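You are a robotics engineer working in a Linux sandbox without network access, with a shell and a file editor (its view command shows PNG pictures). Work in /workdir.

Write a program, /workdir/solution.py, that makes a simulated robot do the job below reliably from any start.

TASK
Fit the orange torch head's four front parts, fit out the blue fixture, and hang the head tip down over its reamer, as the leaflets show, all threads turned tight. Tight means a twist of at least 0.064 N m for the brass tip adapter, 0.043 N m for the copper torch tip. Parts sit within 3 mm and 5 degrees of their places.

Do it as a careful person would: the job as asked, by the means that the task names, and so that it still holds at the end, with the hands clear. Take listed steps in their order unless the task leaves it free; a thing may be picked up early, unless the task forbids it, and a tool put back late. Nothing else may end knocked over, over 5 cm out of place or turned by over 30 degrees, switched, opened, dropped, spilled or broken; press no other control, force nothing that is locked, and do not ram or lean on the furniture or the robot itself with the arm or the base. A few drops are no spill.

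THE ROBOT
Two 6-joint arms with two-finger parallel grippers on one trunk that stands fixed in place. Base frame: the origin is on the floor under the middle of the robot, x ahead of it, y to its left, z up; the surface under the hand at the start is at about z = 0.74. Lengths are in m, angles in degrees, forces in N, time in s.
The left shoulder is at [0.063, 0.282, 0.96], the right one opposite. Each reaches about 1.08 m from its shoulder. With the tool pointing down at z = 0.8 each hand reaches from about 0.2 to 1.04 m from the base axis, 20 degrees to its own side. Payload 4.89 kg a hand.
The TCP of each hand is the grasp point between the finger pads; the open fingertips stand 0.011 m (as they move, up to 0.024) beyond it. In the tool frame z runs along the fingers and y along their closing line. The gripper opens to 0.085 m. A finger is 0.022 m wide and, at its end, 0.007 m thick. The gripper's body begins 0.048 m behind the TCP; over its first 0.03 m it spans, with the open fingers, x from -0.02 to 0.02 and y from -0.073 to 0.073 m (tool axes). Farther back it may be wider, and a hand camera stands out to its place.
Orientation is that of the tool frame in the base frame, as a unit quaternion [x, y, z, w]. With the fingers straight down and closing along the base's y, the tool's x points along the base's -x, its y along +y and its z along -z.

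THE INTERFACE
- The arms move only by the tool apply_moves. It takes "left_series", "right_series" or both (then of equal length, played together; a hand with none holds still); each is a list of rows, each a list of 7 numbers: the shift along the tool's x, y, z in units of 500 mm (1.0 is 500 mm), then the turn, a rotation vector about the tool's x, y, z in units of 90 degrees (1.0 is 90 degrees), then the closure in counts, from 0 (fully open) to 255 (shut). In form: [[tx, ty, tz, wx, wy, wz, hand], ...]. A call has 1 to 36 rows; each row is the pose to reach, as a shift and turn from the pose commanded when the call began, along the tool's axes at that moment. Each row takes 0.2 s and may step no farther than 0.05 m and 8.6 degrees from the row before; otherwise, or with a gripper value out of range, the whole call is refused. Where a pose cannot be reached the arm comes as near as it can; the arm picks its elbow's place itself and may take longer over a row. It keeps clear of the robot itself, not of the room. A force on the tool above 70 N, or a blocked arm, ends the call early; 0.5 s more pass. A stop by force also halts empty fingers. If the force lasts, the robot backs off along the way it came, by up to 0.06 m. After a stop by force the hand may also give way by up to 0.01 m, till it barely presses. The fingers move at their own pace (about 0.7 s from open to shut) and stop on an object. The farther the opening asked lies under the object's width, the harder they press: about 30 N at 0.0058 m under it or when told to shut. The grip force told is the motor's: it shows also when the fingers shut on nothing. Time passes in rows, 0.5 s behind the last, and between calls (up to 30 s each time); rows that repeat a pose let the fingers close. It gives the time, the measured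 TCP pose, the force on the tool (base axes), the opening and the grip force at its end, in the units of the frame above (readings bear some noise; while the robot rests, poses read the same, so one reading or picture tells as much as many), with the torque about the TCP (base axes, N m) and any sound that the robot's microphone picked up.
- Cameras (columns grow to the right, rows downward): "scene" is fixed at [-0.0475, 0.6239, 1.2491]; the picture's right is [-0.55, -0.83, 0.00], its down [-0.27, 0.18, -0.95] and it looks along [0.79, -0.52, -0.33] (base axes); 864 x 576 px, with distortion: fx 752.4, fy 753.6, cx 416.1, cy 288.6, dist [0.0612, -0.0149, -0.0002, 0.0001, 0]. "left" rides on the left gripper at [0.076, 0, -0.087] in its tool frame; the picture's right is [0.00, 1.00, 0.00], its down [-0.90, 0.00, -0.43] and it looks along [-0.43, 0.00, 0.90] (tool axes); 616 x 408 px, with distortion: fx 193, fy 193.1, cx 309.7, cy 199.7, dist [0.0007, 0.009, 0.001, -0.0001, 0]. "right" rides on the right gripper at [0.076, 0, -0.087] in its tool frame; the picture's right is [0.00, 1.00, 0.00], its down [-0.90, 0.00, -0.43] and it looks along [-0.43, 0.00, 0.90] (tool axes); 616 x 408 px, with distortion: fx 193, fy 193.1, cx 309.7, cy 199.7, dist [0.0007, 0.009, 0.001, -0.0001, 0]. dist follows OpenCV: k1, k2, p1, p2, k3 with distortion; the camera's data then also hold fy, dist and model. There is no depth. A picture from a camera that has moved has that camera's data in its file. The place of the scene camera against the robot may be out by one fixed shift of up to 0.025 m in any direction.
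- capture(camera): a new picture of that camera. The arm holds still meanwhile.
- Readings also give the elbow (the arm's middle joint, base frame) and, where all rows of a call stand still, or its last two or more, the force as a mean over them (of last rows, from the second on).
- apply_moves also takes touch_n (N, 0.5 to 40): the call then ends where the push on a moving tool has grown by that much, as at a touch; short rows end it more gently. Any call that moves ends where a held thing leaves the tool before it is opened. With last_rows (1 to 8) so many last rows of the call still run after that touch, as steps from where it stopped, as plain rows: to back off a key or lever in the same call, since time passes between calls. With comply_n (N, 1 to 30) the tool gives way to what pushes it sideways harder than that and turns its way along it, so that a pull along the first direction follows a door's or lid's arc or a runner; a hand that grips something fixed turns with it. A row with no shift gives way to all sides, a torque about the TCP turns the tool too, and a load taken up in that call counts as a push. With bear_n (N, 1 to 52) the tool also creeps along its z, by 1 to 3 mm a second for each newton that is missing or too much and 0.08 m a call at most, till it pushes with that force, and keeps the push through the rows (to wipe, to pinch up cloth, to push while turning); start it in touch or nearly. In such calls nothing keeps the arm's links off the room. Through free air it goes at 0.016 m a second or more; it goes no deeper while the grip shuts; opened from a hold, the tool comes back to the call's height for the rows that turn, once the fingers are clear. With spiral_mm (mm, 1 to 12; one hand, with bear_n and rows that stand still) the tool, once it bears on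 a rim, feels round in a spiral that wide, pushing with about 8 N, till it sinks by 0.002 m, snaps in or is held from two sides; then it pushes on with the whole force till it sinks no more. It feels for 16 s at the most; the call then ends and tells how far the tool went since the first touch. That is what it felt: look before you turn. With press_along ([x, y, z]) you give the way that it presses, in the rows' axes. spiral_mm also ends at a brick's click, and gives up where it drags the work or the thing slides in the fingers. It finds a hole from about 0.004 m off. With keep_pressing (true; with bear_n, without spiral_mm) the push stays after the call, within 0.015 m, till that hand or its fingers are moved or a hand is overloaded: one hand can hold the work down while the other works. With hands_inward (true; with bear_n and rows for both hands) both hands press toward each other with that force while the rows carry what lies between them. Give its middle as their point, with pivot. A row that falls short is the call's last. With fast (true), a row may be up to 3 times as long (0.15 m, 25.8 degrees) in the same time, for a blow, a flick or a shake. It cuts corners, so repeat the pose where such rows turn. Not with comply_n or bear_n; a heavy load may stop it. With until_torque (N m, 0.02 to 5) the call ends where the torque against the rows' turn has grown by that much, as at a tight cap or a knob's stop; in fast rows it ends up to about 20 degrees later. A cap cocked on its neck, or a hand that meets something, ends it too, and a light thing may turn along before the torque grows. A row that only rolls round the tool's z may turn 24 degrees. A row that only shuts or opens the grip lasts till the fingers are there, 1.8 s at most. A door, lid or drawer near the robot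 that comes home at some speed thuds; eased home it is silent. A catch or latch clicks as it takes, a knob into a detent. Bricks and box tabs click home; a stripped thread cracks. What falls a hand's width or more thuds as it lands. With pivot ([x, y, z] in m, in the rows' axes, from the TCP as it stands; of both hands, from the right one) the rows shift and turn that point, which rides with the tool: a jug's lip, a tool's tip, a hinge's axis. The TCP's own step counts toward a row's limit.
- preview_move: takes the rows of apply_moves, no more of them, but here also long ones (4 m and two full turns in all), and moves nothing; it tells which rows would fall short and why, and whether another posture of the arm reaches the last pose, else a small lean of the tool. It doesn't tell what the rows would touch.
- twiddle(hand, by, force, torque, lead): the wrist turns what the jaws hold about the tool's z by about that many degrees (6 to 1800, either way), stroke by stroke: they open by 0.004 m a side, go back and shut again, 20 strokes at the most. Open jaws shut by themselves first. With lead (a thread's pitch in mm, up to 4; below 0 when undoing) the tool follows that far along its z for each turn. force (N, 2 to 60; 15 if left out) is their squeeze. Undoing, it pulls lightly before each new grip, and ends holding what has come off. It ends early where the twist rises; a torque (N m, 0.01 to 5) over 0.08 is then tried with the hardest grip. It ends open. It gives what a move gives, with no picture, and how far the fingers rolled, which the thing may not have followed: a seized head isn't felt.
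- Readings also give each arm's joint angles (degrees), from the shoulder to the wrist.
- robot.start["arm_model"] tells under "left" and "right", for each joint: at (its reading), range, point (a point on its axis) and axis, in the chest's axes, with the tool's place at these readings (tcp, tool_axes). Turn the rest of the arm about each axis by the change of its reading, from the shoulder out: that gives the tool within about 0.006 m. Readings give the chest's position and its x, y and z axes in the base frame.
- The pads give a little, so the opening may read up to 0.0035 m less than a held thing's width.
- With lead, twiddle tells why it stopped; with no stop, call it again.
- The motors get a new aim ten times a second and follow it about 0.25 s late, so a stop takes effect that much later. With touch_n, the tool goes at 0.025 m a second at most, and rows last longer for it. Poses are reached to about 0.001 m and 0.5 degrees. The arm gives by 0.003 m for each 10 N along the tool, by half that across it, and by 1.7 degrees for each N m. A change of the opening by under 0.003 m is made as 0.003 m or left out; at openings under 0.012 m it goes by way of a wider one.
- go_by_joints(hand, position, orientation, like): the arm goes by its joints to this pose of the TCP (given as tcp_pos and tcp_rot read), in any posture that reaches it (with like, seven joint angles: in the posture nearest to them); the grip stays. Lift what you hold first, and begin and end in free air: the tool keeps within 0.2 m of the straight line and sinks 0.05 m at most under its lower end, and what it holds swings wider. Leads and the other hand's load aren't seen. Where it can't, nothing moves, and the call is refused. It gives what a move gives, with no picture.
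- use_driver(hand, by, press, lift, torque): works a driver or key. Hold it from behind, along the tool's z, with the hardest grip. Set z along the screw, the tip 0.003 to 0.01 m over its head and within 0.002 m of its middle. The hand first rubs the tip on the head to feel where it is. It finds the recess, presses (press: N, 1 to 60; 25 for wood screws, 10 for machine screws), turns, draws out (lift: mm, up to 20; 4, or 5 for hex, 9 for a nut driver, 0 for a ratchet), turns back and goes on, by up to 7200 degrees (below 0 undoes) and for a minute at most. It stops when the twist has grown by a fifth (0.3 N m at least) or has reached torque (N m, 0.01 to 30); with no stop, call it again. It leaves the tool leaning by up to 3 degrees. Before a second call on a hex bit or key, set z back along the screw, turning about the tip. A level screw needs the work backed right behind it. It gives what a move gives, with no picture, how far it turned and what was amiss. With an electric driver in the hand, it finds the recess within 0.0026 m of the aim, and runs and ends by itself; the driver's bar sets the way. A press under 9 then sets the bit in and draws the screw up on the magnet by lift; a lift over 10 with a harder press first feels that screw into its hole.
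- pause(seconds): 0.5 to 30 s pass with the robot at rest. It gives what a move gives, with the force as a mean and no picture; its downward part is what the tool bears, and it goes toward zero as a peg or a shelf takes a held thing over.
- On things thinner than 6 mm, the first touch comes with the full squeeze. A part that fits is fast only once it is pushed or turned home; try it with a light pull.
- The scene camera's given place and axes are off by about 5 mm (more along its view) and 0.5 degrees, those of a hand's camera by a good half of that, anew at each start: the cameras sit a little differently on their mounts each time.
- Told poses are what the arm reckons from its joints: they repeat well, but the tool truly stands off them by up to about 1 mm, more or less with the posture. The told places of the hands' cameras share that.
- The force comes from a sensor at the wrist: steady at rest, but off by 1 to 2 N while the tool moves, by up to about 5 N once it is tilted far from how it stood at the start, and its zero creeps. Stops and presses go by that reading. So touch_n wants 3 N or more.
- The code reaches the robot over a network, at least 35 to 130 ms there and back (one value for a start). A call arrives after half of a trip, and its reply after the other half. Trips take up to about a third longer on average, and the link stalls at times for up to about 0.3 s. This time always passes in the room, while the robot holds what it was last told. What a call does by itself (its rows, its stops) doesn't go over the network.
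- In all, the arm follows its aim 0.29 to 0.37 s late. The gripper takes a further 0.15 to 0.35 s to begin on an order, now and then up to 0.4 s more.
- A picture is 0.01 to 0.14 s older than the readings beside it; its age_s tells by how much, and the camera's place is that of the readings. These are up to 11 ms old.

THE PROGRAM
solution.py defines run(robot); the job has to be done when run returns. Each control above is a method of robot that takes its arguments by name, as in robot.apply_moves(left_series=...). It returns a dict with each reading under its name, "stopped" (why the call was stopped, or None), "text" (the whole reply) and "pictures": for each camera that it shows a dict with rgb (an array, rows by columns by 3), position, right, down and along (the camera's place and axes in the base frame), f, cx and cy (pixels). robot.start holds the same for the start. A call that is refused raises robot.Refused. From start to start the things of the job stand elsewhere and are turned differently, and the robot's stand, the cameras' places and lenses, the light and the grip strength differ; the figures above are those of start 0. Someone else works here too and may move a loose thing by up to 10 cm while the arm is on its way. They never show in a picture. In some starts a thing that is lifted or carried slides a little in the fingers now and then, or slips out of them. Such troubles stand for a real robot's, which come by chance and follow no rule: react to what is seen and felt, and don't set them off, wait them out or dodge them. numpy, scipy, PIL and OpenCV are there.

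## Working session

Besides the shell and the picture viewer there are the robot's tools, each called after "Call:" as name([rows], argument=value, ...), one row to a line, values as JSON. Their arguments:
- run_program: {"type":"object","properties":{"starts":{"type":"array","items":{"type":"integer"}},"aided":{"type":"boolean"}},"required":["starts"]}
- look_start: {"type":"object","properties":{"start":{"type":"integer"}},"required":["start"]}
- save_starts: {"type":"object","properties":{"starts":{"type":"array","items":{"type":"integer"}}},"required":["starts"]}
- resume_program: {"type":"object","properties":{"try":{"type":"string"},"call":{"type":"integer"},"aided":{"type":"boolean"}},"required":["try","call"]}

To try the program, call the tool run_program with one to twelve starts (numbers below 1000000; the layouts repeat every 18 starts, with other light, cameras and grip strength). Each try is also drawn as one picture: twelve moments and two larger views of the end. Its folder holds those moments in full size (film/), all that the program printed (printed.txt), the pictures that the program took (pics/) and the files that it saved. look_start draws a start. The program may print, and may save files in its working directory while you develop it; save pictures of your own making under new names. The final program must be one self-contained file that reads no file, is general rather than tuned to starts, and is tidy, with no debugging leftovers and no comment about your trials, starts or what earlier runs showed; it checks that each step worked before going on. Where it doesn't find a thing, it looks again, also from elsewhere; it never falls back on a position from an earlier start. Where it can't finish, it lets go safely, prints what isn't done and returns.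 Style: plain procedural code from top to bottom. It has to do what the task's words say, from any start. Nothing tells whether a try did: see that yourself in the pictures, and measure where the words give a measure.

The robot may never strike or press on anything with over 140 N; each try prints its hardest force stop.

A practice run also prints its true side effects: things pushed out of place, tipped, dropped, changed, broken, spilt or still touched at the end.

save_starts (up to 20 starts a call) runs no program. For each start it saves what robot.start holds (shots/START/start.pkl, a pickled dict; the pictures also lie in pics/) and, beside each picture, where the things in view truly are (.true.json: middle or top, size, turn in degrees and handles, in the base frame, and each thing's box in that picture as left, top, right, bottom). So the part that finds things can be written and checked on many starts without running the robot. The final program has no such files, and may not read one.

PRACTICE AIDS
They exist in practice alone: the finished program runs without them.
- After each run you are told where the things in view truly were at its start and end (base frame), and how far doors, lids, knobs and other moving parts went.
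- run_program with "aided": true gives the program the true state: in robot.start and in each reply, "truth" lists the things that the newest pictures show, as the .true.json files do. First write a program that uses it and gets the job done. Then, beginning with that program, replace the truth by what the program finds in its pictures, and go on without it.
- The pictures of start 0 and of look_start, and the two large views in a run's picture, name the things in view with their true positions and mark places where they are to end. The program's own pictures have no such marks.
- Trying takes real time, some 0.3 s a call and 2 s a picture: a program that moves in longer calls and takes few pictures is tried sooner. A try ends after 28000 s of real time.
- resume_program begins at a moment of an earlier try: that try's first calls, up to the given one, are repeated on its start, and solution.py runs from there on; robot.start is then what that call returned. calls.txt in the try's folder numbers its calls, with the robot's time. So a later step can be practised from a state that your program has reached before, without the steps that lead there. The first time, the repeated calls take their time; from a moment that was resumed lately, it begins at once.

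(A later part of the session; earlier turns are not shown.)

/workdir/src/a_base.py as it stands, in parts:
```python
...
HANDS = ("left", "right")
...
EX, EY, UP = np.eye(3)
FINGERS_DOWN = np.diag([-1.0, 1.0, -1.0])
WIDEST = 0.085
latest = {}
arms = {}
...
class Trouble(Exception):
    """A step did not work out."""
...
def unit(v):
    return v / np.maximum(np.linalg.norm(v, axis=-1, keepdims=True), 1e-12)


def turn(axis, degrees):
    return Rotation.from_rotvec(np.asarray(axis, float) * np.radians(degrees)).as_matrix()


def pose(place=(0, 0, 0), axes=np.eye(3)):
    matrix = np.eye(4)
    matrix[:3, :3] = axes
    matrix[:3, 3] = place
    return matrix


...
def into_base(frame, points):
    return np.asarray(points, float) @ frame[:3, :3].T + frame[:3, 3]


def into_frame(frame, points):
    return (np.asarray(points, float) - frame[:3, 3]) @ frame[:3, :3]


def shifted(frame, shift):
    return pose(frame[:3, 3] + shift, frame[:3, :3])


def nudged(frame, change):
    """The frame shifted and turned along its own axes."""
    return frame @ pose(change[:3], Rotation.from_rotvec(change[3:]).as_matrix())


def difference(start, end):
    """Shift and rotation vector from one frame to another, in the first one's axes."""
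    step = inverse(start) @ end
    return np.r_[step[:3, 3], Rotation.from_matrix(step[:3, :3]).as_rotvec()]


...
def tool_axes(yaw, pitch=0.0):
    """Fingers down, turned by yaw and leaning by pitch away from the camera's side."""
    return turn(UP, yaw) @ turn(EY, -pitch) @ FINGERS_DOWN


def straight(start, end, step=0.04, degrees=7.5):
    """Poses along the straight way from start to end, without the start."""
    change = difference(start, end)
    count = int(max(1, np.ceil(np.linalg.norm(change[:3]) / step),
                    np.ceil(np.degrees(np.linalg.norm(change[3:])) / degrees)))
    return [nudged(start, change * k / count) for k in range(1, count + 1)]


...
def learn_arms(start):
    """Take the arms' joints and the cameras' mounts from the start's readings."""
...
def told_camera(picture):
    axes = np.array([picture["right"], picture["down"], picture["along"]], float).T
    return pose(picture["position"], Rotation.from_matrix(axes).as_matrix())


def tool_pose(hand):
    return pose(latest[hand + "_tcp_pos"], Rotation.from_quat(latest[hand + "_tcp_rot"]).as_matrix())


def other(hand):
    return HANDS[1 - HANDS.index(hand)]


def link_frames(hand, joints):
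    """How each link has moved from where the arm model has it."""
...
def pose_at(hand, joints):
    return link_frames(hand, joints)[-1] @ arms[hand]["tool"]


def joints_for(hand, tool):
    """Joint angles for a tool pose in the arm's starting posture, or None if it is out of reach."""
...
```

```bash
cd /workdir; cat > src/d_move.py <<'EOF'


# ---------------------------------------------------------------- clearance

def fingertip(width):
    """How far the fingertips stand beyond the TCP at this opening."""
    return np.sqrt(0.0575 ** 2 - (0.037 - (WIDEST - width) / 2) ** 2) - 0.033


def chain(start, end, radius, count):
    """A row of balls, each as x, y, z and radius."""
    return np.c_[np.linspace(start, end, count), np.full(count, radius)]


def finger_balls(width):
    inner, tip = width / 2, fingertip(width)
    rows = []
    for x in (-0.009, 0, 0.009):
        rows.append(chain([x, inner + 0.002, tip - 0.002], [x, inner + 0.002, tip - 0.036], 0.002, 7))
        rows.append(chain([x, inner + 0.0055, tip - 0.002], [x, inner + 0.012, tip - 0.036], 0.002, 7))
    one = np.vstack(rows)
    return np.vstack([one, one * [1, -1, 1, 1]])


def body_balls(width):
    inner, tip = width / 2, fingertip(width)
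    rows = []
    for x in (-0.008, 0.008):
        rows.append(chain([x, inner + 0.012, tip - 0.042], [x, inner + 0.025, tip - 0.052], 0.007, 3))
        rows.append(chain([x, inner + 0.025, tip - 0.052], [x, 0.058, -0.085], 0.008, 6))
        rows.append(chain([1.5 * x, inner + 0.009, tip - 0.046], [1.5 * x, 0.013, -0.077], 0.008, 6))
    one = np.vstack(rows)
    return np.vstack([one, one * [1, -1, 1, 1],
                      chain([0, -0.02, -0.085], [0, 0.02, -0.085], 0.026, 3),
                      chain([0, 0, -0.105], [0, 0, -0.26], 0.044, 8),
                      chain([0.082, 0, -0.1], [0.082, 0, -0.1], 0.032, 1),
                      chain([0.045, 0, -0.13], [0.065, 0, -0.12], 0.022, 2)])


def arm_balls(hand, joints):
    arm = arms[hand]
    points, across = arm["points"], arm["axes"][1]
    frames = link_frames(hand, joints)
    wrist = arm["tool"][:3, 3] - arm["tool_length"] * arm["tool"][:3, 2]
    inner_elbow = points[2] + across * (across @ (points[1] - points[2]))
    links = [(1, points[1], inner_elbow, 0.062, 8), (2, inner_elbow, points[2], 0.065, 3),
             (2, points[2], points[3], 0.048, 12),
             (2, points[3] + 0.02 * unit(points[3] - points[4]), points[4], 0.047, 6),
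             (3, points[4] + 0.02 * unit(points[4] - wrist), wrist, 0.047, 5)]
    return np.vstack([chain(into_base(frames[k], a), into_base(frames[k], b), radius, count)
                      for k, a, b, radius, count in links])


def placed(frame, balls):
    return np.c_[into_base(frame, balls[:, :3]), balls[:, 3]]


def distance_to(solid, points):
    """Signed distance to a box (three half sizes) or a cylinder (radius and half length)."""
    frame, half = solid
    local = np.abs(into_frame(frame, points))
    if len(half) == 2:
        local = np.stack([np.hypot(local[..., 0], local[..., 1]), local[..., 2]], -1)
    over = local - half
    return np.linalg.norm(np.maximum(over, 0), axis=-1) + np.minimum(over.max(-1), 0)


def gap(balls, solids):
    """The least distance between the balls and the solids, up to 0.1 m."""
    middle = balls[:, :3].mean(0)
    reach = np.max(np.linalg.norm(balls[:, :3] - middle, axis=1) + balls[:, 3])
    least = 0.1
    for solid in solids:
        if np.linalg.norm(solid[0][:3, 3] - middle) - np.linalg.norm(solid[1]) - reach < least:
            least = min(least, np.min(distance_to(solid, balls[:, :3]) - balls[:, 3]))
    return least


def whole_arm(hand, joints, tool, width):
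    balls = [finger_balls(width), body_balls(width)]
    if arms[hand]["load"] is not None:
        balls.append(arms[hand]["load"])
    return np.vstack([placed(tool, np.vstack(balls)), arm_balls(hand, joints)])


def gap_to_other_arm(hand, balls):
    idle = other(hand)
    joints = np.delete(latest[idle + "_joint angles"], 2)
    others = np.vstack([placed(tool_pose(idle), chain([0, 0, -0.03], [0, 0, -0.25], 0.085, 4)), arm_balls(idle, joints)])
    apart = np.linalg.norm(balls[:, None, :3] - others[None, :, :3], axis=2)
    return np.min(apart - balls[:, 3:] - others[:, 3])


def way_gap(hand, way, solids):
    """The least clearance of arm, hand and load along a way; below zero if it cannot be gone."""
    least = 0.1
    for tool in way:
        joints = joints_for(hand, tool)
        if joints is None:
            return -1.0
        balls = whole_arm(hand, joints, tool, latest[hand + "_width"])
        least = min(least, gap(balls, solids), gap_to_other_arm(hand, balls) - 0.01)
    return least


# ---------------------------------------------------------------- moving

def note(reply):
    latest.update(reply)
    return reply


def closure_for(width):
    return float(np.clip(255 * (1 - width / WIDEST), 0, 255))


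def follow(robot, hand, way, width=None, **options):
    """Take the tool through the poses of a way; returns the last reply."""
    if width is not None:
        arms[hand]["closure"] = closure_for(width)
    for first in range(0, len(way), 36):
        start = tool_pose(hand)
        changes = [difference(start, tool) for tool in way[first:first + 36]]
        rows = [[*map(float, change[:3] / 0.5), *map(float, change[3:] / (np.pi / 2)), arms[hand]["closure"]]
                for change in changes]
        reply = note(robot.apply_moves(**{hand + "_series": rows}, **options))
        if reply["stopped"]:
            break
    return reply


def swing(hand, start, end):
    """Poses from start to end with all joints turning evenly, or None if either is out of reach."""
    first, last = joints_for(hand, start), joints_for(hand, end)
    if first is None or last is None:
        return None
    count = len(straight(start, end))
    while True:
        way = [pose_at(hand, first + (last - first) * k / count) for k in range(1, count)] + [end]
        if all(len(straight(a, b, 0.045, 7.8)) == 1 for a, b in zip([start] + way, way)):
            return way
        count += 1 + count // 6


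def find_way(hand, start, end, solids):
    """A clear way between two poses: direct, or up, across and down."""
    wanted = min(0.025, way_gap(hand, [start, end], solids) - 0.002)
    best, best_gap = None, min(wanted, 0.002)
    low = min(start[2, 3], end[2, 3])
    for back in (0.0, 0.08, 0.16):
        for height in low + np.array([0.0, 0.05, 0.1, 0.16, 0.22, 0.3, 0.38]):
            rise = shifted(start, [-back * (start[0, 3] > 0.55), 0, max(0, height - start[2, 3])])
            fall = shifted(end, [-back * (end[0, 3] > 0.55), 0, max(0, height - end[2, 3])])
            across = swing(hand, rise, fall)
            if across is None:
                continue
            way = straight(start, rise) + across + straight(fall, end)
            clear = way_gap(hand, way, solids)
            if clear >= wanted:
                return way
            if clear > best_gap:
                best, best_gap = way, clear
    return best


def travel(robot, hand, goal, width=None):
    way = find_way(hand, tool_pose(hand), goal, obstacles())
    if way is None:
        raise Trouble("no clear way for the %s hand" % hand)
    reply = follow(robot, hand, way, width)
    if reply["stopped"]:
        raise Trouble("the %s hand was stopped on its way: %s" % (hand, reply["stopped"]))
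EOF
cat > dev/tlib.py <<'EOF'
import pickle, json
TRUTH={}
SHOTS=[]
def absorb(r):
    for t in r.get('truth') or []:
        key=t['name']
        if key=='silver reserve nozzle':
            near=[k for k,v in TRUTH.items() if k.startswith(key) and np.linalg.norm(np.subtract(v['centre'],t['centre']))<0.02]
            key=near[0] if near else key+str(len(TRUTH))
        TRUTH[key]=t
def show(h,tag=''):
    r=latest
    extra=[l for l in r['text'].split('\n') if not l.startswith(('left_','right_','chest','time_s','left joints','right joints'))]
    print(tag,'#%d'%NCALL[0],'t',r['time_s'],h[0],r[h+'_tcp_pos'],r[h+'_tcp_rot'],'F',r[h+'_contact_force'],'T',r[h+'_torque'],'w',r[h+'_width'],'g',r[h+'_grasp_force'],'stop',r['stopped'],extra,flush=True)
NCALL=[0]
def note(reply):
    latest.update(reply); NCALL[0]+=1; return reply
def shot(robot,h,tag=''):
    r=note(robot.capture(camera=h)); absorb(r)
    p=dict(r['pictures'][h]); p['hand']=h; p['tag']=tag; p['truth']=r.get('truth')
    if h!='scene': p['tool']=tool_pose(h); p['width']=r[h+'_width']
    SHOTS.append(p); return p
def dump(): pickle.dump(SHOTS,open('shots.pkl','wb'))
EOF
cat > dev/p2.py <<'EOF'
def obstacles():
    S=[(pose([0.8,0,0.64]),np.array([0.65,1,0.1]))]
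    hx,hy=HOLDER
    S.append((pose([hx,hy-0.135,0.76]),np.array([0.085,0.19,0.025])))
    S.append((pose([hx+0.025,hy-0.135,0.78]),np.array([0.05,0.07,0.05])))
    for k,t in TRUTH.items():
        c=np.array(t['centre']); s=np.array(t['size'])
        if 'leaflet' in k:
            S.append((pose(c,turn(UP,t['yaw']+90))@pose([-0.025,0,0],turn(EY,28)),np.array([0.008,0.21,0.155])))
        elif t['tilt']<10: S.append((pose(c),np.array([s[0]/2,s[2]/2])))
        else: S.append((pose(c),np.array([s[2]/2,s[0]/2])))
    return S
def view(robot,h,target,yaw,pitch,dist,tag,off=0.0):
    R=tool_axes(yaw,pitch)
    look=R@turn(EY,off)@np.array([-0.43,0,0.9])
    for d in (dist,dist+0.015,dist+0.03,dist+0.05):
        T=pose(np.array(target)-look*d-R@np.array([0.076,0,-0.087]),R)
        if way_gap(h,[T],obstacles())>0.008:
            try: travel(robot,h,T)
            except Trouble as e: print(e); return False
            shot(robot,h,tag); print(tag,h,yaw,pitch,d,(difference(T,tool_pose(h))*1000).round(1)); return True
    return False
def park(robot,h):
    s=1 if h=='left' else -1
    travel(robot,h,pose([0.40,0.52*s,1.12],FINGERS_DOWN))
def run(robot):
    global HOLDER
    latest.update(robot.start); learn_arms(robot.start); absorb(robot.start)
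    HOLDER=np.array(TRUTH['copper torch tip']['centre'][:2])-[0.055,0.19]
    lying=TRUTH['orange torch head']['tilt']>10
    try:
        for h in HANDS: park(robot,h)
        for h in HANDS:
            view(robot,h,[HOLDER[0]+0.1,0.3 if h=='left' else -0.3,0.8],0,20,0.45,'far'); park(robot,h)
        shot(robot,'scene','scene')
        for h in HANDS:
            if lying:
                for yaw,pitch,dy,dist in ((0,0,0,0.2),(0,-25,0,0.19),(0,20,0,0.2),(90,0,0.0,0.2),(-90,0,0,0.2),(140,-10,0,0.2),(-140,-10,0,0.2),(0,0,0.11,0.15),(0,0,-0.12,0.15),(60,10,-0.1,0.16),(-60,10,0.1,0.16)):
                    view(robot,h,[HOLDER[0],HOLDER[1]-0.135+dy,0.78],yaw,pitch,dist,'fixture',10)
            for k,t in list(TRUTH.items()):
                c=np.array(t['centre'])
                if 'leaflet' in k or (c[1]>0)!=(h=='left'): continue
                n=0
                if 'orange' in k:
                    for yaw,pitch in ((0,-15),(-90,0),(90,0),(-60,30),(30,30),(-130,20),(-45,50)):
                        view(robot,h,c,yaw,pitch,0.16,k,10)
                    if not lying:
                        for yaw,pitch in ((0,0),(-90,0),(0,40),(-70,60)): view(robot,h,c+[0,0,0.08],yaw,pitch,0.10,k,5)
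                    continue
                if lying and k not in ('reamer','copper torch tip'): continue
                for yaw,pitch in ((0,0),(90,-20),(-90,10),(45,25),(-45,25),(0,35),(135,0)):
                    n+=view(robot,h,c,yaw,pitch,0.125,k,0 if pitch>=0 else 15)
                    if n>=5: break
            park(robot,h)
    finally: dump()
EOF
cat src/a_base.py src/d_move.py dev/tlib.py dev/p2.py > solution.py
```

```text
(no output)
```

Call:
run_program(starts=[1,0], aided=true)

```text
start 1: the program crashed; ended at 10 s after 4 calls; force stops 0; side effects: none; picture: runs/005_start1/film.png
truly, at the start (base frame, m): reamer middle [0.73, 0.275, 0.763], turned -90.0 degrees; head rest middle [0.578, -0.268, 0.8], turned -155.0 degrees; small oil flask middle [0.665, -0.278, 0.786], turned 146.0 degrees; yellow spatter cup middle [0.641, -0.518, 0.757], turned 178.0 degrees; silver reserve nozzle middle [0.803, -0.125, 0.776], turned 89.0 degrees; silver reserve nozzle middle [0.628, -0.393, 0.776], turned -90.0 degrees; silver reserve nozzle middle [0.508, -0.266, 0.776], turned 64.0 degrees; orange torch head middle [0.616, 0.334, 0.766], turned 161.0 degrees; brass spray cup middle [0.529, -0.148, 0.753], turned -155.0 degrees; brass tip adapter middle [0.531, 0.171, 0.756], turned 11.0 degrees; white gas diffuser middle [0.526, 0.331, 0.751], turned 173.0 degrees; copper torch tip middle [0.73, 0.325, 0.766], turned -90.0 degrees; copper torch nozzle middle [0.597, 0.385, 0.776], turned 89.0 degrees; torch head leaflet middle [0.95, 0.252, 0.873], turned -71.0 degrees; fixture leaflet middle [0.993, -0.226, 0.873], turned -92.0 degrees
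truly, at the end (base frame, m): reamer middle [0.73, 0.275, 0.763], turned -90.0 degrees; head rest middle [0.578, -0.268, 0.8], turned -155.0 degrees; small oil flask middle [0.665, -0.278, 0.786], turned 146.0 degrees; yellow spatter cup middle [0.641, -0.518, 0.757], turned 178.0 degrees; silver reserve nozzle middle [0.803, -0.125, 0.776], turned 89.0 degrees; silver reserve nozzle middle [0.628, -0.393, 0.776], turned -90.0 degrees; silver reserve nozzle middle [0.508, -0.266, 0.776], turned 64.0 degrees; orange torch head middle [0.616, 0.334, 0.766], turned 161.0 degrees; brass spray cup middle [0.529, -0.148, 0.753], turned -155.0 degrees; brass tip adapter middle [0.531, 0.171, 0.756], turned 11.0 degrees; white gas diffuser middle [0.526, 0.331, 0.751], turned 173.0 degrees; copper torch tip middle [0.73, 0.325, 0.766], turned -90.0 degrees; copper torch nozzle middle [0.597, 0.385, 0.776], turned 89.0 degrees
Traceback (most recent call last):
  File "solution.py", line 406, in run
    view(robot,h,[HOLDER[0]+0.1,0.3 if h=='left' else -0.3,0.8],0,20,0.45,'far'); park(robot,h)
    ~~~~^^^^^^^^^^^^^^^^^^^^^^^^^^^^^^^^^^^^^^^^^^^^^^^^^^^^^^^^^^^^^^^^^^^^^^^^
  File "solution.py", line 393, in view
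    shot(robot,h,tag); print(tag,h,yaw,pitch,d,(difference(T,tool_pose(h))*1000).round(1)); return True
    ~~~~^^^^^^^^^^^^^
  File "solution.py", line 370, in shot
    if h!='scene': p['tool']=tool_pose(h); p['width']=r[h+'_width']
                                                      ~^^^^^^^^^^^^
KeyError: 'left_width'

start 0: the program crashed; ended at 10 s after 4 calls; force stops 0; side effects: none; picture: runs/005_start0/film.png
truly, at the start (base frame, m): reamer middle [0.761, 0.333, 0.759], turned -47.0 degrees; head rest middle [0.625, -0.253, 0.8], turned 15.0 degrees; small oil flask middle [0.772, -0.245, 0.786], turned 35.0 degrees; yellow spatter cup middle [0.635, -0.097, 0.757], turned -88.0 degrees; silver reserve nozzle middle [0.655, -0.439, 0.776], turned -92.0 degrees; silver reserve nozzle middle [0.581, -0.033, 0.776], turned 162.0 degrees; silver reserve nozzle middle [0.847, -0.381, 0.776], turned 159.0 degrees; orange torch head middle [0.775, 0.185, 0.853], turned -90.0 degrees; brass spray cup middle [0.597, 0.1, 0.753], turned -115.0 degrees; brass tip adapter middle [0.664, 0.083, 0.756], turned 158.0 degrees; white gas diffuser middle [0.87, 0.283, 0.751], turned 155.0 degrees; copper torch tip middle [0.83, 0.375, 0.766], turned -90.0 degrees; copper torch nozzle middle [0.672, 0.211, 0.776], turned -141.0 degrees
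truly, at the end (base frame, m): reamer middle [0.761, 0.333, 0.759], turned -47.0 degrees; head rest middle [0.625, -0.253, 0.8], turned 15.0 degrees; small oil flask middle [0.772, -0.245, 0.786], turned 35.0 degrees; yellow spatter cup middle [0.635, -0.097, 0.757], turned -88.0 degrees; silver reserve nozzle middle [0.655, -0.439, 0.776], turned -92.0 degrees; silver reserve nozzle middle [0.581, -0.033, 0.776], turned 162.0 degrees; silver reserve nozzle middle [0.847, -0.381, 0.776], turned 159.0 degrees; orange torch head middle [0.775, 0.185, 0.853], turned -90.0 degrees; brass spray cup middle [0.597, 0.1, 0.753], turned -115.0 degrees; brass tip adapter middle [0.664, 0.083, 0.756], turned 158.0 degrees; white gas diffuser middle [0.87, 0.283, 0.751], turned 155.0 degrees; copper torch tip middle [0.83, 0.375, 0.766], turned -90.0 degrees; copper torch nozzle middle [0.672, 0.211, 0.776], turned -141.0 degrees
Traceback (most recent call last):
  File "solution.py", line 406, in run
    view(robot,h,[HOLDER[0]+0.1,0.3 if h=='left' else -0.3,0.8],0,20,0.45,'far'); park(robot,h)
    ~~~~^^^^^^^^^^^^^^^^^^^^^^^^^^^^^^^^^^^^^^^^^^^^^^^^^^^^^^^^^^^^^^^^^^^^^^^^
  File "solution.py", line 393, in view
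    shot(robot,h,tag); print(tag,h,yaw,pitch,d,(difference(T,tool_pose(h))*1000).round(1)); return True
    ~~~~^^^^^^^^^^^^^
  File "solution.py", line 370, in shot
    if h!='scene': p['tool']=tool_pose(h); p['width']=r[h+'_width']
                                                      ~^^^^^^^^^^^^
KeyError: 'left_width'
```

```bash
cd /workdir; sed -i "s/p\['width'\]=r\[h+'_width'\]/p['width']=latest[h+'_width']/" dev/tlib.py
cat >> dev/tlib.py <<'EOF'
import builtins
LOG=open('log.txt','w')
def print(*a,**k): builtins.print(*a,file=LOG,flush=True)
EOF
cat src/a_base.py src/d_move.py dev/tlib.py dev/p2.py > solution.py
```

```text
(no output)
```

Call:
run_program(starts=[1,0], aided=true)

```text
start 1: the program ran to its end; ended at 215 s after 91 calls; force stops 0; side effects: none; picture: runs/006_start1/film.png
truly, at the start (base frame, m): reamer middle [0.73, 0.275, 0.763], turned -90.0 degrees; head rest middle [0.578, -0.268, 0.8], turned -155.0 degrees; small oil flask middle [0.665, -0.278, 0.786], turned 146.0 degrees; yellow spatter cup middle [0.641, -0.518, 0.757], turned 178.0 degrees; silver reserve nozzle middle [0.803, -0.125, 0.776], turned 89.0 degrees; silver reserve nozzle middle [0.628, -0.393, 0.776], turned -90.0 degrees; silver reserve nozzle middle [0.508, -0.266, 0.776], turned 64.0 degrees; orange torch head middle [0.616, 0.334, 0.766], turned 161.0 degrees; brass spray cup middle [0.529, -0.148, 0.753], turned -155.0 degrees; brass tip adapter middle [0.531, 0.171, 0.756], turned 11.0 degrees; white gas diffuser middle [0.526, 0.331, 0.751], turned 173.0 degrees; copper torch tip middle [0.73, 0.325, 0.766], turned -90.0 degrees; copper torch nozzle middle [0.597, 0.385, 0.776], turned 89.0 degrees; torch head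 leaflet middle [0.95, 0.252, 0.873], turned -71.0 degrees; fixture leaflet middle [0.993, -0.226, 0.873], turned -92.0 degrees
truly, at the end (base frame, m): reamer middle [0.73, 0.275, 0.763], turned -90.0 degrees; head rest middle [0.578, -0.268, 0.8], turned -155.0 degrees; small oil flask middle [0.665, -0.278, 0.786], turned 146.0 degrees; yellow spatter cup middle [0.641, -0.518, 0.757], turned 178.0 degrees; silver reserve nozzle middle [0.803, -0.125, 0.776], turned 89.0 degrees; silver reserve nozzle middle [0.628, -0.393, 0.776], turned -90.0 degrees; silver reserve nozzle middle [0.508, -0.266, 0.776], turned 64.0 degrees; orange torch head middle [0.616, 0.334, 0.766], turned 161.0 degrees; brass spray cup middle [0.529, -0.148, 0.753], turned -155.0 degrees; brass tip adapter middle [0.531, 0.171, 0.756], turned 11.0 degrees; white gas diffuser middle [0.526, 0.331, 0.751], turned 173.0 degrees; copper torch tip middle [0.73, 0.325, 0.766], turned -90.0 degrees; copper torch nozzle middle [0.597, 0.385, 0.776], turned 89.0 degrees

start 0: the program ran to its end; ended at 389 s after 153 calls; force stops 0; side effects: none; picture: runs/006_start0/film.png
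truly, at the start (base frame, m): reamer middle [0.761, 0.333, 0.759], turned -47.0 degrees; head rest middle [0.625, -0.253, 0.8], turned 15.0 degrees; small oil flask middle [0.772, -0.245, 0.786], turned 35.0 degrees; yellow spatter cup middle [0.635, -0.097, 0.757], turned -88.0 degrees; silver reserve nozzle middle [0.655, -0.439, 0.776], turned -92.0 degrees; silver reserve nozzle middle [0.581, -0.033, 0.776], turned 162.0 degrees; silver reserve nozzle middle [0.847, -0.381, 0.776], turned 159.0 degrees; orange torch head middle [0.775, 0.185, 0.853], turned -90.0 degrees; brass spray cup middle [0.597, 0.1, 0.753], turned -115.0 degrees; brass tip adapter middle [0.664, 0.083, 0.756], turned 158.0 degrees; white gas diffuser middle [0.87, 0.283, 0.751], turned 155.0 degrees; copper torch tip middle [0.83, 0.375, 0.766], turned -90.0 degrees; copper torch nozzle middle [0.672, 0.211, 0.776], turned -141.0 degrees
truly, at the end (base frame, m): reamer middle [0.761, 0.333, 0.759], turned -47.0 degrees; head rest middle [0.625, -0.253, 0.8], turned 15.0 degrees; small oil flask middle [0.772, -0.245, 0.786], turned 35.0 degrees; yellow spatter cup middle [0.635, -0.097, 0.757], turned -88.0 degrees; silver reserve nozzle middle [0.655, -0.439, 0.776], turned -92.0 degrees; silver reserve nozzle middle [0.581, -0.033, 0.776], turned 162.0 degrees; silver reserve nozzle middle [0.847, -0.381, 0.776], turned 159.0 degrees; orange torch head middle [0.775, 0.185, 0.853], turned -90.0 degrees; brass spray cup middle [0.597, 0.1, 0.753], turned -115.0 degrees; brass tip adapter middle [0.664, 0.083, 0.756], turned 158.0 degrees; white gas diffuser middle [0.87, 0.283, 0.751], turned 155.0 degrees; copper torch tip middle [0.83, 0.375, 0.766], turned -90.0 degrees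; copper torch nozzle middle [0.672, 0.211, 0.776], turned -141.0 degrees
```

```bash
cd /workdir; cat runs/006_start1/log.txt | cut -c1-100 | head -40; cut -c1-40 runs/006_start0/log.txt | awk '{print $1,$2,$3}' | uniq -c
```

```text
far left 0 20 0.45 [ 0.6 -0.3  0.1  1.6  5.3 -2.3]
far right 0 20 0.45 [-0.7 -0.4 -0.   3.6 -0.6 -2.7]
fixture left 0 0 0.2 [-1.3  0.1 -1.6  4.   0.  -6. ]
fixture left 0 -25 0.19 [-0.9  0.4 -0.1 -0.4 -0.7  2. ]
fixture left 0 20 0.2 [ 0.8  0.2 -0.7 -1.3 -2.6  4.3]
fixture left 90 0 0.2 [ 1.  -0.2  0.1 -1.4  4.2 -1.4]
fixture left -90 0 0.2 [ 0.6  0.2 -0.  -1.4  4.2  0. ]
fixture left 140 -10 0.2 [-0.4 -0.  -0.2  1.2 -2.3 -3.7]
fixture left -140 -10 0.2 [-0.4 -0.3  0.6  6.1  2.3 -2. ]
fixture left 0 0 0.16499999999999998 [-0.9 -0.4 -0.   2.   0.   4. ]
fixture left 0 0 0.16499999999999998 [ 0.5 -0.1 -0.2  2.   0.   6. ]
fixture left 60 10 0.16 [ 0.1  0.3 -0.5  6.5 -1.9 -5.6]
fixture left -60 10 0.16 [ 0.1 -0.  -0.5  0.4  3.2 -0.5]
reamer left 0 0 0.14 [0.1 0.1 0.9 0.  6.  2. ]
reamer left 90 -20 0.175 [-0.   0.5 -0.3  0.   0.8 -0. ]
reamer left -90 10 0.155 [-0.5  0.1  0.  -3.3 -4.  -5.4]
reamer left 45 25 0.175 [-0.5 -0.3  1.  -3.9 -3.7 -2.5]
reamer left -45 25 0.125 [-0.2 -1.  -0.9  2.5 -2.7  4.7]
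orange torch head left 0 -15 0.16 [-0.3  0.2  0.1 -6.   1.1 -0.8]
orange torch head left -90 0 0.16 [-0.1  0.1 -0.   2.8 -5.7  2.8]
orange torch head left 90 0 0.16 [-0.4  0.2 -0.4  4.2  1.4 -2.8]
orange torch head left -60 30 0.16 [-0.  -0.4 -0.3 -0.4  5.2 -0.3]
orange torch head left 30 30 0.16 [ 0.3 -0.5  0.2 -0.9 -2.5  2.2]
orange torch head left -130 20 0.16 [-0.1  0.6 -0.4 -0.7 -6.2  0. ]
orange torch head left -45 50 0.16 [ 0.7  0.4 -0.1  0.3 -1.3  0.5]
copper torch tip left 0 0 0.14 [-0.   0.5  0.  -2.   0.  -2. ]
copper torch tip left 90 -20 0.175 [ 0.3 -0.3  0.   0.7 -0.9  4.4]
copper torch tip left -90 10 0.155 [-0.1 -0.1  0.1  4.1  0.4 -1.8]
copper torch tip left 45 25 0.155 [ 0.2 -0.3  0.1  2.3 -3.2 -3.9]
copper torch tip left -45 25 0.155 [ 0.3  0.5 -0.2  3.   0.9  0.1]
fixture right 0 0 0.2 [-2.4 -1.  -1.5  0.  -4.   0. ]
fixture right 0 -25 0.19 [-0.1 -0.5  0.1 -3.3 -0.7  5.4]
fixture right 0 20 0.2 [ 0.2  0.  -0.3 -2.3 -2.6 -1.6]
fixture right 90 0 0.2 [-0.1 -0.   0.1 -5.7  2.8  1.4]
fixture right -90 0 0.2 [ 0.1  1.   0.1 -1.4  4.2 -2.8]
fixture right 140 -10 0.2 [ 0.2 -0.2  0.4 -1.1  2.8 -3.9]
fixture right -140 -10 0.2 [ 0.4 -0.6 -0.9  6.5  0.6  1.8]
fixture right 0 0 0.16499999999999998 [ 0.1 -0.6  0.9  4.   0.   0. ]
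fixture right 0 0 0.16499999999999998 [-0.6 -0.2  0.5 -2.  -2.   0. ]
fixture right 60 10 0.16 [-0.5  0.6 -0.  -5.6  0.2  0.9]
      1 far left 0
      1 far right 0
      1 reamer left 0
      1 reamer left 90
      1 reamer left -90
      1 reamer left 45
      1 reamer left -45
     11 orange torch head
      5 brass spray cup
      5 brass tip adapter
      5 white gas diffuser
      5 copper torch tip
      5 copper torch nozzle
      5 head rest right
      5 small oil flask
      5 yellow spatter cup
      5 silver reserve nozzle4
      5 silver reserve nozzle5
      5 silver reserve nozzle6
```

```bash
cd /workdir; cat > src/c_see.py <<'EOF'


# ---------------------------------------------------------------- pictures

def make_view(camera, picture):
    """A picture with its camera's data, ready to be measured in."""
    return {"camera": camera, "told": told_camera(picture), "rgb": np.asarray(picture["rgb"], np.uint8),
            "focal": np.array([picture["f"], picture.get("fy", picture["f"])], float),
            "centre": np.array([picture["cx"], picture["cy"]], float),
            "dist": np.array(picture.get("dist", np.zeros(5)), float)}


def camera_of(view):
    return view["told"] @ arms[view["camera"]]["correction"] if view["camera"] in arms else view["told"]


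def project(view, points, camera=None):
    """Pixels of points in the base frame; those outside the lens's field land far off the picture."""
    local = into_frame(camera_of(view) if camera is None else camera, points)
    depth = np.maximum(local[..., 2], 1e-4)
    x, y = local[..., 0] / depth, local[..., 1] / depth
    k1, k2, p1, p2, k3 = view["dist"]
    rr = x * x + y * y
    scale = 1 + rr * (k1 + rr * (k2 + rr * k3))
    pixels = np.stack([x * scale + 2 * p1 * x * y + p2 * (rr + 2 * x * x),
                       y * scale + p1 * (rr + 2 * y * y) + 2 * p2 * x * y], -1) * view["focal"] + view["centre"]
    pixels[rr > 1.3 * np.sum((view["centre"] / view["focal"]) ** 2)] = -1000
    return pixels


def sample(image, pixels):
    """Values of an image between its pixels; zero outside it."""
    flat = pixels.reshape(-1, 2).astype(np.float32)
    padded = np.pad(flat, ((0, -len(flat) % 256 + 256 * (len(flat) == 0)), (0, 0))).reshape(-1, 256, 2)
    values = cv2.remap(image, padded, None, cv2.INTER_LINEAR)
    return values.reshape(-1, *image.shape[2:])[:len(flat)].reshape(*pixels.shape[:-1], *image.shape[2:])
EOF
cat > dev/vlib.py <<'EOF'
import pickle,sys,time,glob,json
from PIL import Image, ImageDraw
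np.set_printoptions(suppress=True,linewidth=200,precision=4)
def load_start(s):
    d=pickle.load(open(f'/workdir/shots/{s}/start.pkl','rb')); latest.update(d); learn_arms(d); return d
def load_views(run):
    V=[]
    for p in pickle.load(open(f'/workdir/runs/{run}/shots.pkl','rb')):
        if p['hand']!='scene':
            h=p['hand']; latest[h+'_width']=p['width']; latest[h+'_tcp_pos']=p['tool'][:3,3]; latest[h+'_tcp_rot']=Rotation.from_matrix(p['tool'][:3,:3]).as_quat()
        v=make_view(p['hand'],p); v['tag']=p['tag']; v['truth']=p['truth']; v['tool']=p.get('tool'); V.append(v)
    return V
def plane_pic(v,origin,ex,ey,xr,yr,ppm,gain=1.0,grid=10):
    xs=np.arange(xr[0],xr[1],1/ppm); ys=np.arange(yr[1],yr[0],-1/ppm)
    P=np.array(origin)+(xs[None,:,None]*ex+ys[:,None,None]*ey)*MM
    px=project(v,P).astype(np.float32)
    im=cv2.remap(v['rgb'],px,None,cv2.INTER_CUBIC)
    im=Image.fromarray(np.clip(im*gain,0,255).astype(np.uint8)); d=ImageDraw.Draw(im)
    for x in range(int(np.ceil(xr[0]/grid))*grid,int(xr[1]),grid):
        u=(x-xr[0])*ppm; d.line([(u,0),(u,5)],fill=(0,255,0)); d.text((u-6,6),str(x),fill=(255,255,0))
        for y in range(int(np.ceil(yr[0]/grid))*grid,int(yr[1]),grid):
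            w=(yr[1]-y)*ppm; d.point([(u,w),(u+1,w),(u-1,w),(u,w+1),(u,w-1)],fill=(0,255,0))
    for y in range(int(np.ceil(yr[0]/grid))*grid,int(yr[1]),grid):
        w=(yr[1]-y)*ppm; d.text((1,w-5),str(y),fill=(255,255,0))
    return im
def montage(ims,cols,out):
    rows=[ims[i:i+cols] for i in range(0,len(ims),cols)]
    m=Image.new('RGB',(max(sum(i.width for i in r) for r in rows),sum(max(i.height for i in r) for r in rows)))
    y=0
    for r in rows:
        x=0
        for i in r: m.paste(i,(x,y)); x+=i.width
        y+=max(i.height for i in r)
    m.save(out); print(m.size)
EOF
cat > dev/load.py <<'EOF'
import glob
for f in sorted(glob.glob('/workdir/src/*.py')): exec(compile(open(f).read(),f,'exec'))
exec(open('/workdir/dev/vlib.py').read())
EOF
cat > /tmp/t.py <<'EOF'
exec(open('dev/load.py').read())
load_start(1); V=[v for v in load_views('006_start1') if v['tag']=='fixture']
for v in V[:11]: print(v['told'][:3,3])
montage([plane_pic(V[1],[0.675,0,0.756],-EY,EX,(-190,190),(-90,90),4.4,1.2)],1,'v/a.png')
EOF
python3 /tmp/t.py
```

```text
[0.6222 0.0006 0.9734]
[0.7057 0.0009 0.9666]
[0.5575 0.0009 0.9417]
[ 0.6751 -0.0538  0.9719]
[0.6746 0.0544 0.9718]
[ 0.6895 -0.0121  0.9783]
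[0.6896 0.0126 0.9779]
[0.6314 0.1103 0.9384]
[ 0.63   -0.1193  0.9384]
[ 0.6397 -0.1593  0.9238]
[0.6404 0.1599 0.9243]
(1672, 792)
```

View /workdir/v/a.png

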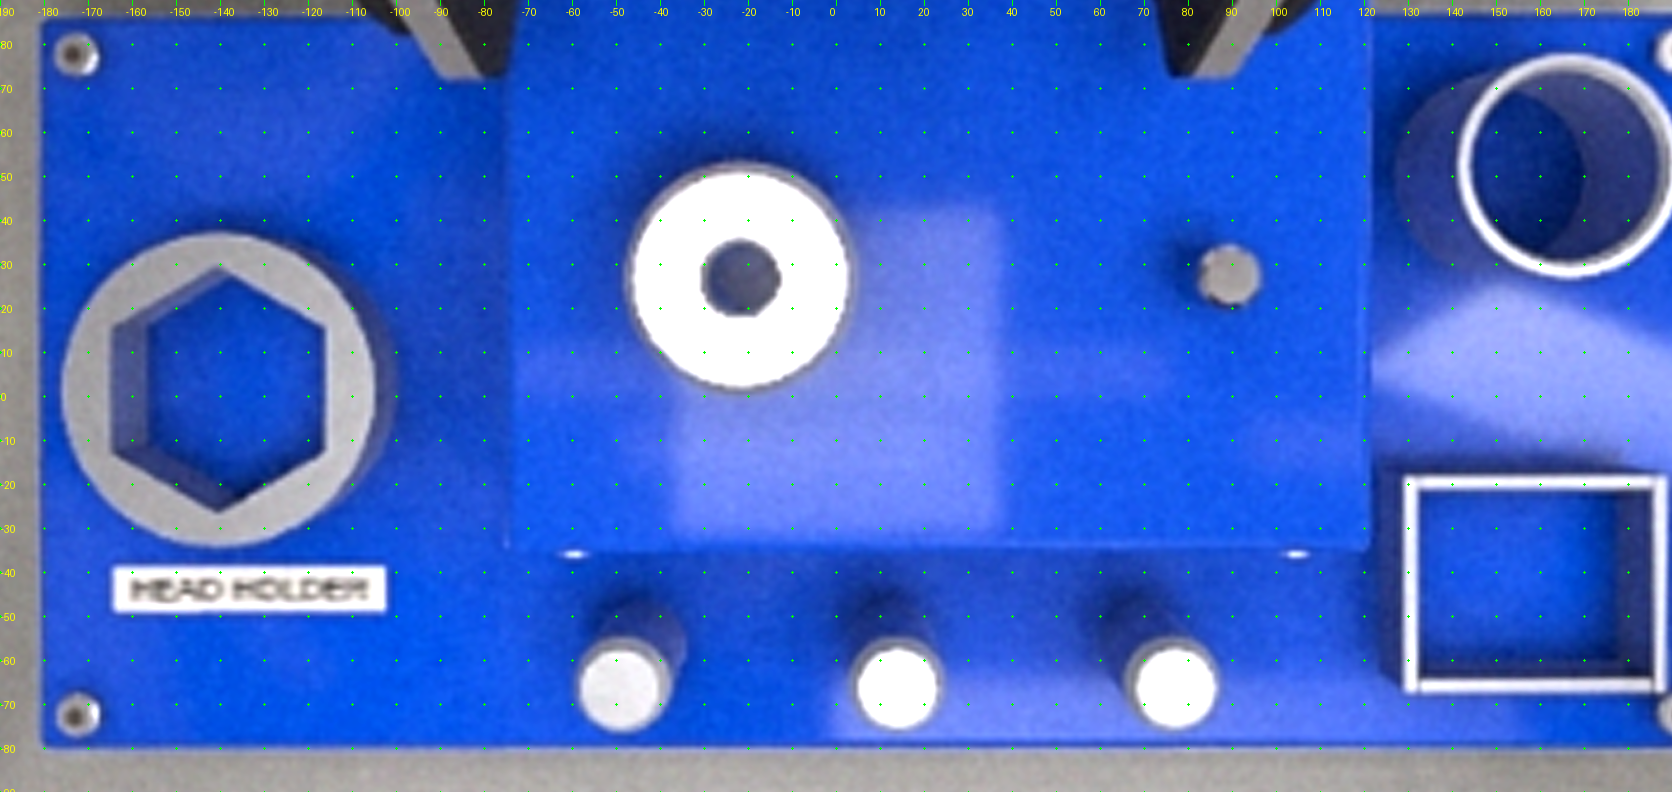

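```bash
cd /workdir; cat > dev/fitfix.py <<'EOF'
exec(open('dev/load.py').read())
from scipy.optimize import least_squares
load_start(1); V=[v for v in load_views('006_start1') if v['tag']=='fixture']
G=dict(hz=28,hr=33.5,hex=23,sx=28,sy=-120,sz=85,sr=6,sR=16.5,tx=28,ty=-198,tz=78,tr=5,rx=50,ry=-285,rz=38,ro=22.5,ri=20,px=-55,py=-147,pd=56,pz=41,pr=8,fx=-40,fy=-287,fz=26,fa=24,fb=29,fw=3,lx=-43.5,ly=0,la=5,lb=31,lz=16,x0=-81,x1=84,y0=46,y1=-334,plz=16,hx=0,hy=0)
K=list(G)
def circ(x,y,z,r,sg,n=24):
    a=np.arange(n)*2*np.pi/n; d=np.c_[np.cos(a),np.sin(a),0*a]
    return np.array([x,y,z])+r*d, d*sg
def poly(x,y,z,pts,sg,n=6):
    P=[];N=[]
    for a,b in zip(pts,np.roll(pts,-1,0)):
        t=np.linspace(0.15,0.85,n)[:,None]; p=a+(b-a)*t; e=unit(b-a)
        P.append(np.c_[p+[x,y],np.full(n,z)]); N.append(np.tile([e[1]*sg,-e[0]*sg,0],(n,1)))
    return np.vstack(P),np.vstack(N)
def rect(a,b): return np.array([[a,b],[-a,b],[-a,-b],[a,-b]],float)
def model(x):
    g=dict(zip(K,x)); a=np.arange(6)*np.pi/3
    C=[circ(g['hx'],g['hy'],g['hz'],g['hr'],1),poly(g['hx'],g['hy'],g['hz'],np.c_[np.cos(a),np.sin(a)]*g['hex']/np.cos(np.pi/6),-1,3),
       circ(g['sx'],g['sy'],g['sz'],g['sr'],-1,12),circ(g['sx'],g['sy'],g['sz'],g['sR'],1),circ(g['tx'],g['ty'],g['tz'],g['tr'],1,12),
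       circ(g['rx'],g['ry'],g['rz'],g['ro'],1),circ(g['rx'],g['ry'],g['rz'],g['ri'],-1),
       *[circ(g['px'],g['py']+k*g['pd'],g['pz'],g['pr'],1,12) for k in (-1,0,1)],
       poly(g['fx'],g['fy'],g['fz'],rect(g['fa'],g['fb']),1),poly(g['fx'],g['fy'],g['fz'],rect(g['fa']-g['fw'],g['fb']-g['fw']),-1),
       poly(g['lx'],g['ly'],g['lz'],rect(g['la'],g['lb']),1,4),
       poly((g['x0']+g['x1'])/2,(g['y0']+g['y1'])/2,g['plz'],rect((g['x1']-g['x0'])/2,(g['y0']-g['y1'])/2),-1,14)]
    return np.vstack([c[0] for c in C])*MM,np.vstack([c[1] for c in C])
nG=len(K)
x=np.r_[list(G.values()),np.zeros(12),0,np.zeros(3*len(V))].astype(float)
def cams(x):
    out=[]
    for i,v in enumerate(V):
        c=x[nG+6*HANDS.index(v['camera']):][:6]*MM
        out.append(shifted(nudged(v['told'],c),x[nG+13+3*i:][:3]*MM))
    return out
def frame(x): return pose([0.675,0.135,0.74],turn(UP,x[nG+12]))
for it,rng in enumerate((6,5,3,2,1.5,1.5)):
    P,N=model(x[:nG]); F=frame(x); obs=[]
    for v,c in zip(V,cams(x)):
        img=cv2.GaussianBlur(v['rgb'][...,0].astype(np.float32),(0,0),0.6)
        dark=cv2.dilate((v['rgb'].max(2)<45).astype(np.uint8),np.ones((13,13),np.uint8))
        a=project(v,into_base(F,P),c); T=np.cross(UP,N)
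        t=unit(project(v,into_base(F,P+T*1e-4),c)-a); n=np.c_[t[:,1],-t[:,0]]
        n*=np.sign(np.sum(n*(project(v,into_base(F,P+N*1e-4),c)-a),1))[:,None]
        s=np.arange(-rng,rng+.01,0.125)
        pr=sample(img,a[:,None]+n[:,None]*(s[None,:,None]-.5))-sample(img,a[:,None]+n[:,None]*(s[None,:,None]+.5))
        pr=ndimage.gaussian_filter1d(pr,3,axis=1,mode='nearest')
        k=pr.argmax(1); ok=(pr.max(1)>10)&(k>0)&(k<len(s)-1)&(sample(dark,a)==0)&(a.min(1)>8)&(a[:,0]<608)
        obs.append((ok,(a+n*s[k][:,None])[ok],n[ok]))
    def res(x):
        P,_=model(x[:nG]); W=into_base(frame(x),P)
        return np.concatenate([np.sum((project(v,W[ok],c)-m)*n,1) for v,c,(ok,m,n) in zip(V,cams(x),obs)]+[x[nG+13:]*1.0])
    w=np.ones(len(res(x)))
    for j in range(4):
        r=least_squares(lambda x:res(x)*w,x,method='lm',max_nfev=3*len(x)); x=r.x
        e=res(x); w=1/np.sqrt(1+(e/(0.2*rng))**2); w[-3*len(V):]=1
    print(it,len(e),np.median(abs(e)))
print({k:round(float(a),2) for k,a in zip(K,x)}); print(x[nG:nG+13].round(2)); print(x[nG+13:].reshape(-1,3).round(2).T)
pickle.dump({h:nudged(np.eye(4),x[nG+6*i:][:6]*MM) for i,h in enumerate(HANDS)},open('dev/corr1.pkl','wb'))
P,N=model(x[:nG]); ims=[]
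for i in (2,9,10,18):
    im=cv2.resize(V[i]['rgb'],None,fx=2,fy=2,interpolation=cv2.INTER_CUBIC)
    for u in project(V[i],into_base(frame(x),P),cams(x)[i]): cv2.circle(im,tuple(np.round(u*2+.5).astype(int)),1,(255,0,0),-1)
    ims.append(Image.fromarray(im[150:600,200:1050]))
montage(ims,2,'v/a.png')
EOF
time python3 dev/fitfix.py
```

```text
0 4269 0.22849948843783519
1 4839 0.19429334618101454
2 4803 0.1558327151300566
3 4580 0.13919496168588924
4 4572 0.13165271444139046
5 4571 0.12920607773809772
{'hz': 27.47, 'hr': 34.16, 'hex': 23.32, 'sx': 24.74, 'sy': -119.08, 'sz': 86.56, 'sr': 5.97, 'sR': 18.1, 'tx': 25.03, 'ty': -196.15, 'tz': 81.39, 'tr': 4.89, 'rx': 46.72, 'ry': -284.31, 'rz': 37.65, 'ro': 23.1, 'ri': 19.57, 'px': -60.27, 'py': -146.12, 'pd': 56.99, 'pz': 38.88, 'pr': 8.16, 'fx': -43.23, 'fy': -286.19, 'fz': 26.18, 'fa': 23.62, 'fb': 28.67, 'fw': 2.94, 'lx': -47.34, 'ly': 0.82, 'la': 5.26, 'lb': 31.23, 'lz': 16.76, 'x0': -84.92, 'x1': 84.1, 'y0': 50.46, 'y1': -333.77, 'plz': 14.6, 'hx': -0.33, 'hy': 0.85}
[ 0.24 -3.36 -2.32  0.49  2.33  0.04  1.25 -0.55  0.66 -3.22  5.66  3.61  0.09]
[[ 0.05  0.39  0.1   0.22  0.04  0.2  -0.09 -0.23  0.21  0.36 -0.51 -0.   -0.24  0.17 -0.34  0.14 -0.12  0.13 -0.2  -0.03 -0.28  0.05]
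 [ 0.2   0.52  0.18  0.31  0.61  0.58  0.72  0.49  0.36  0.26  0.48 -0.31 -0.2  -0.4  -0.44 -0.56 -0.68 -0.59 -0.17 -0.29 -0.54 -0.54]
 [-0.05 -0.23  0.17 -0.14 -0.11 -0.25 -0.05  0.05  0.02  0.21  0.24 -0.22 -0.18  0.18  0.03 -0.04 -0.06 -0.4   0.08  0.1   0.06  0.59]]
(1700, 900)
real	0m30.981s
user	0m33.036s
sys	0m0.452s
```

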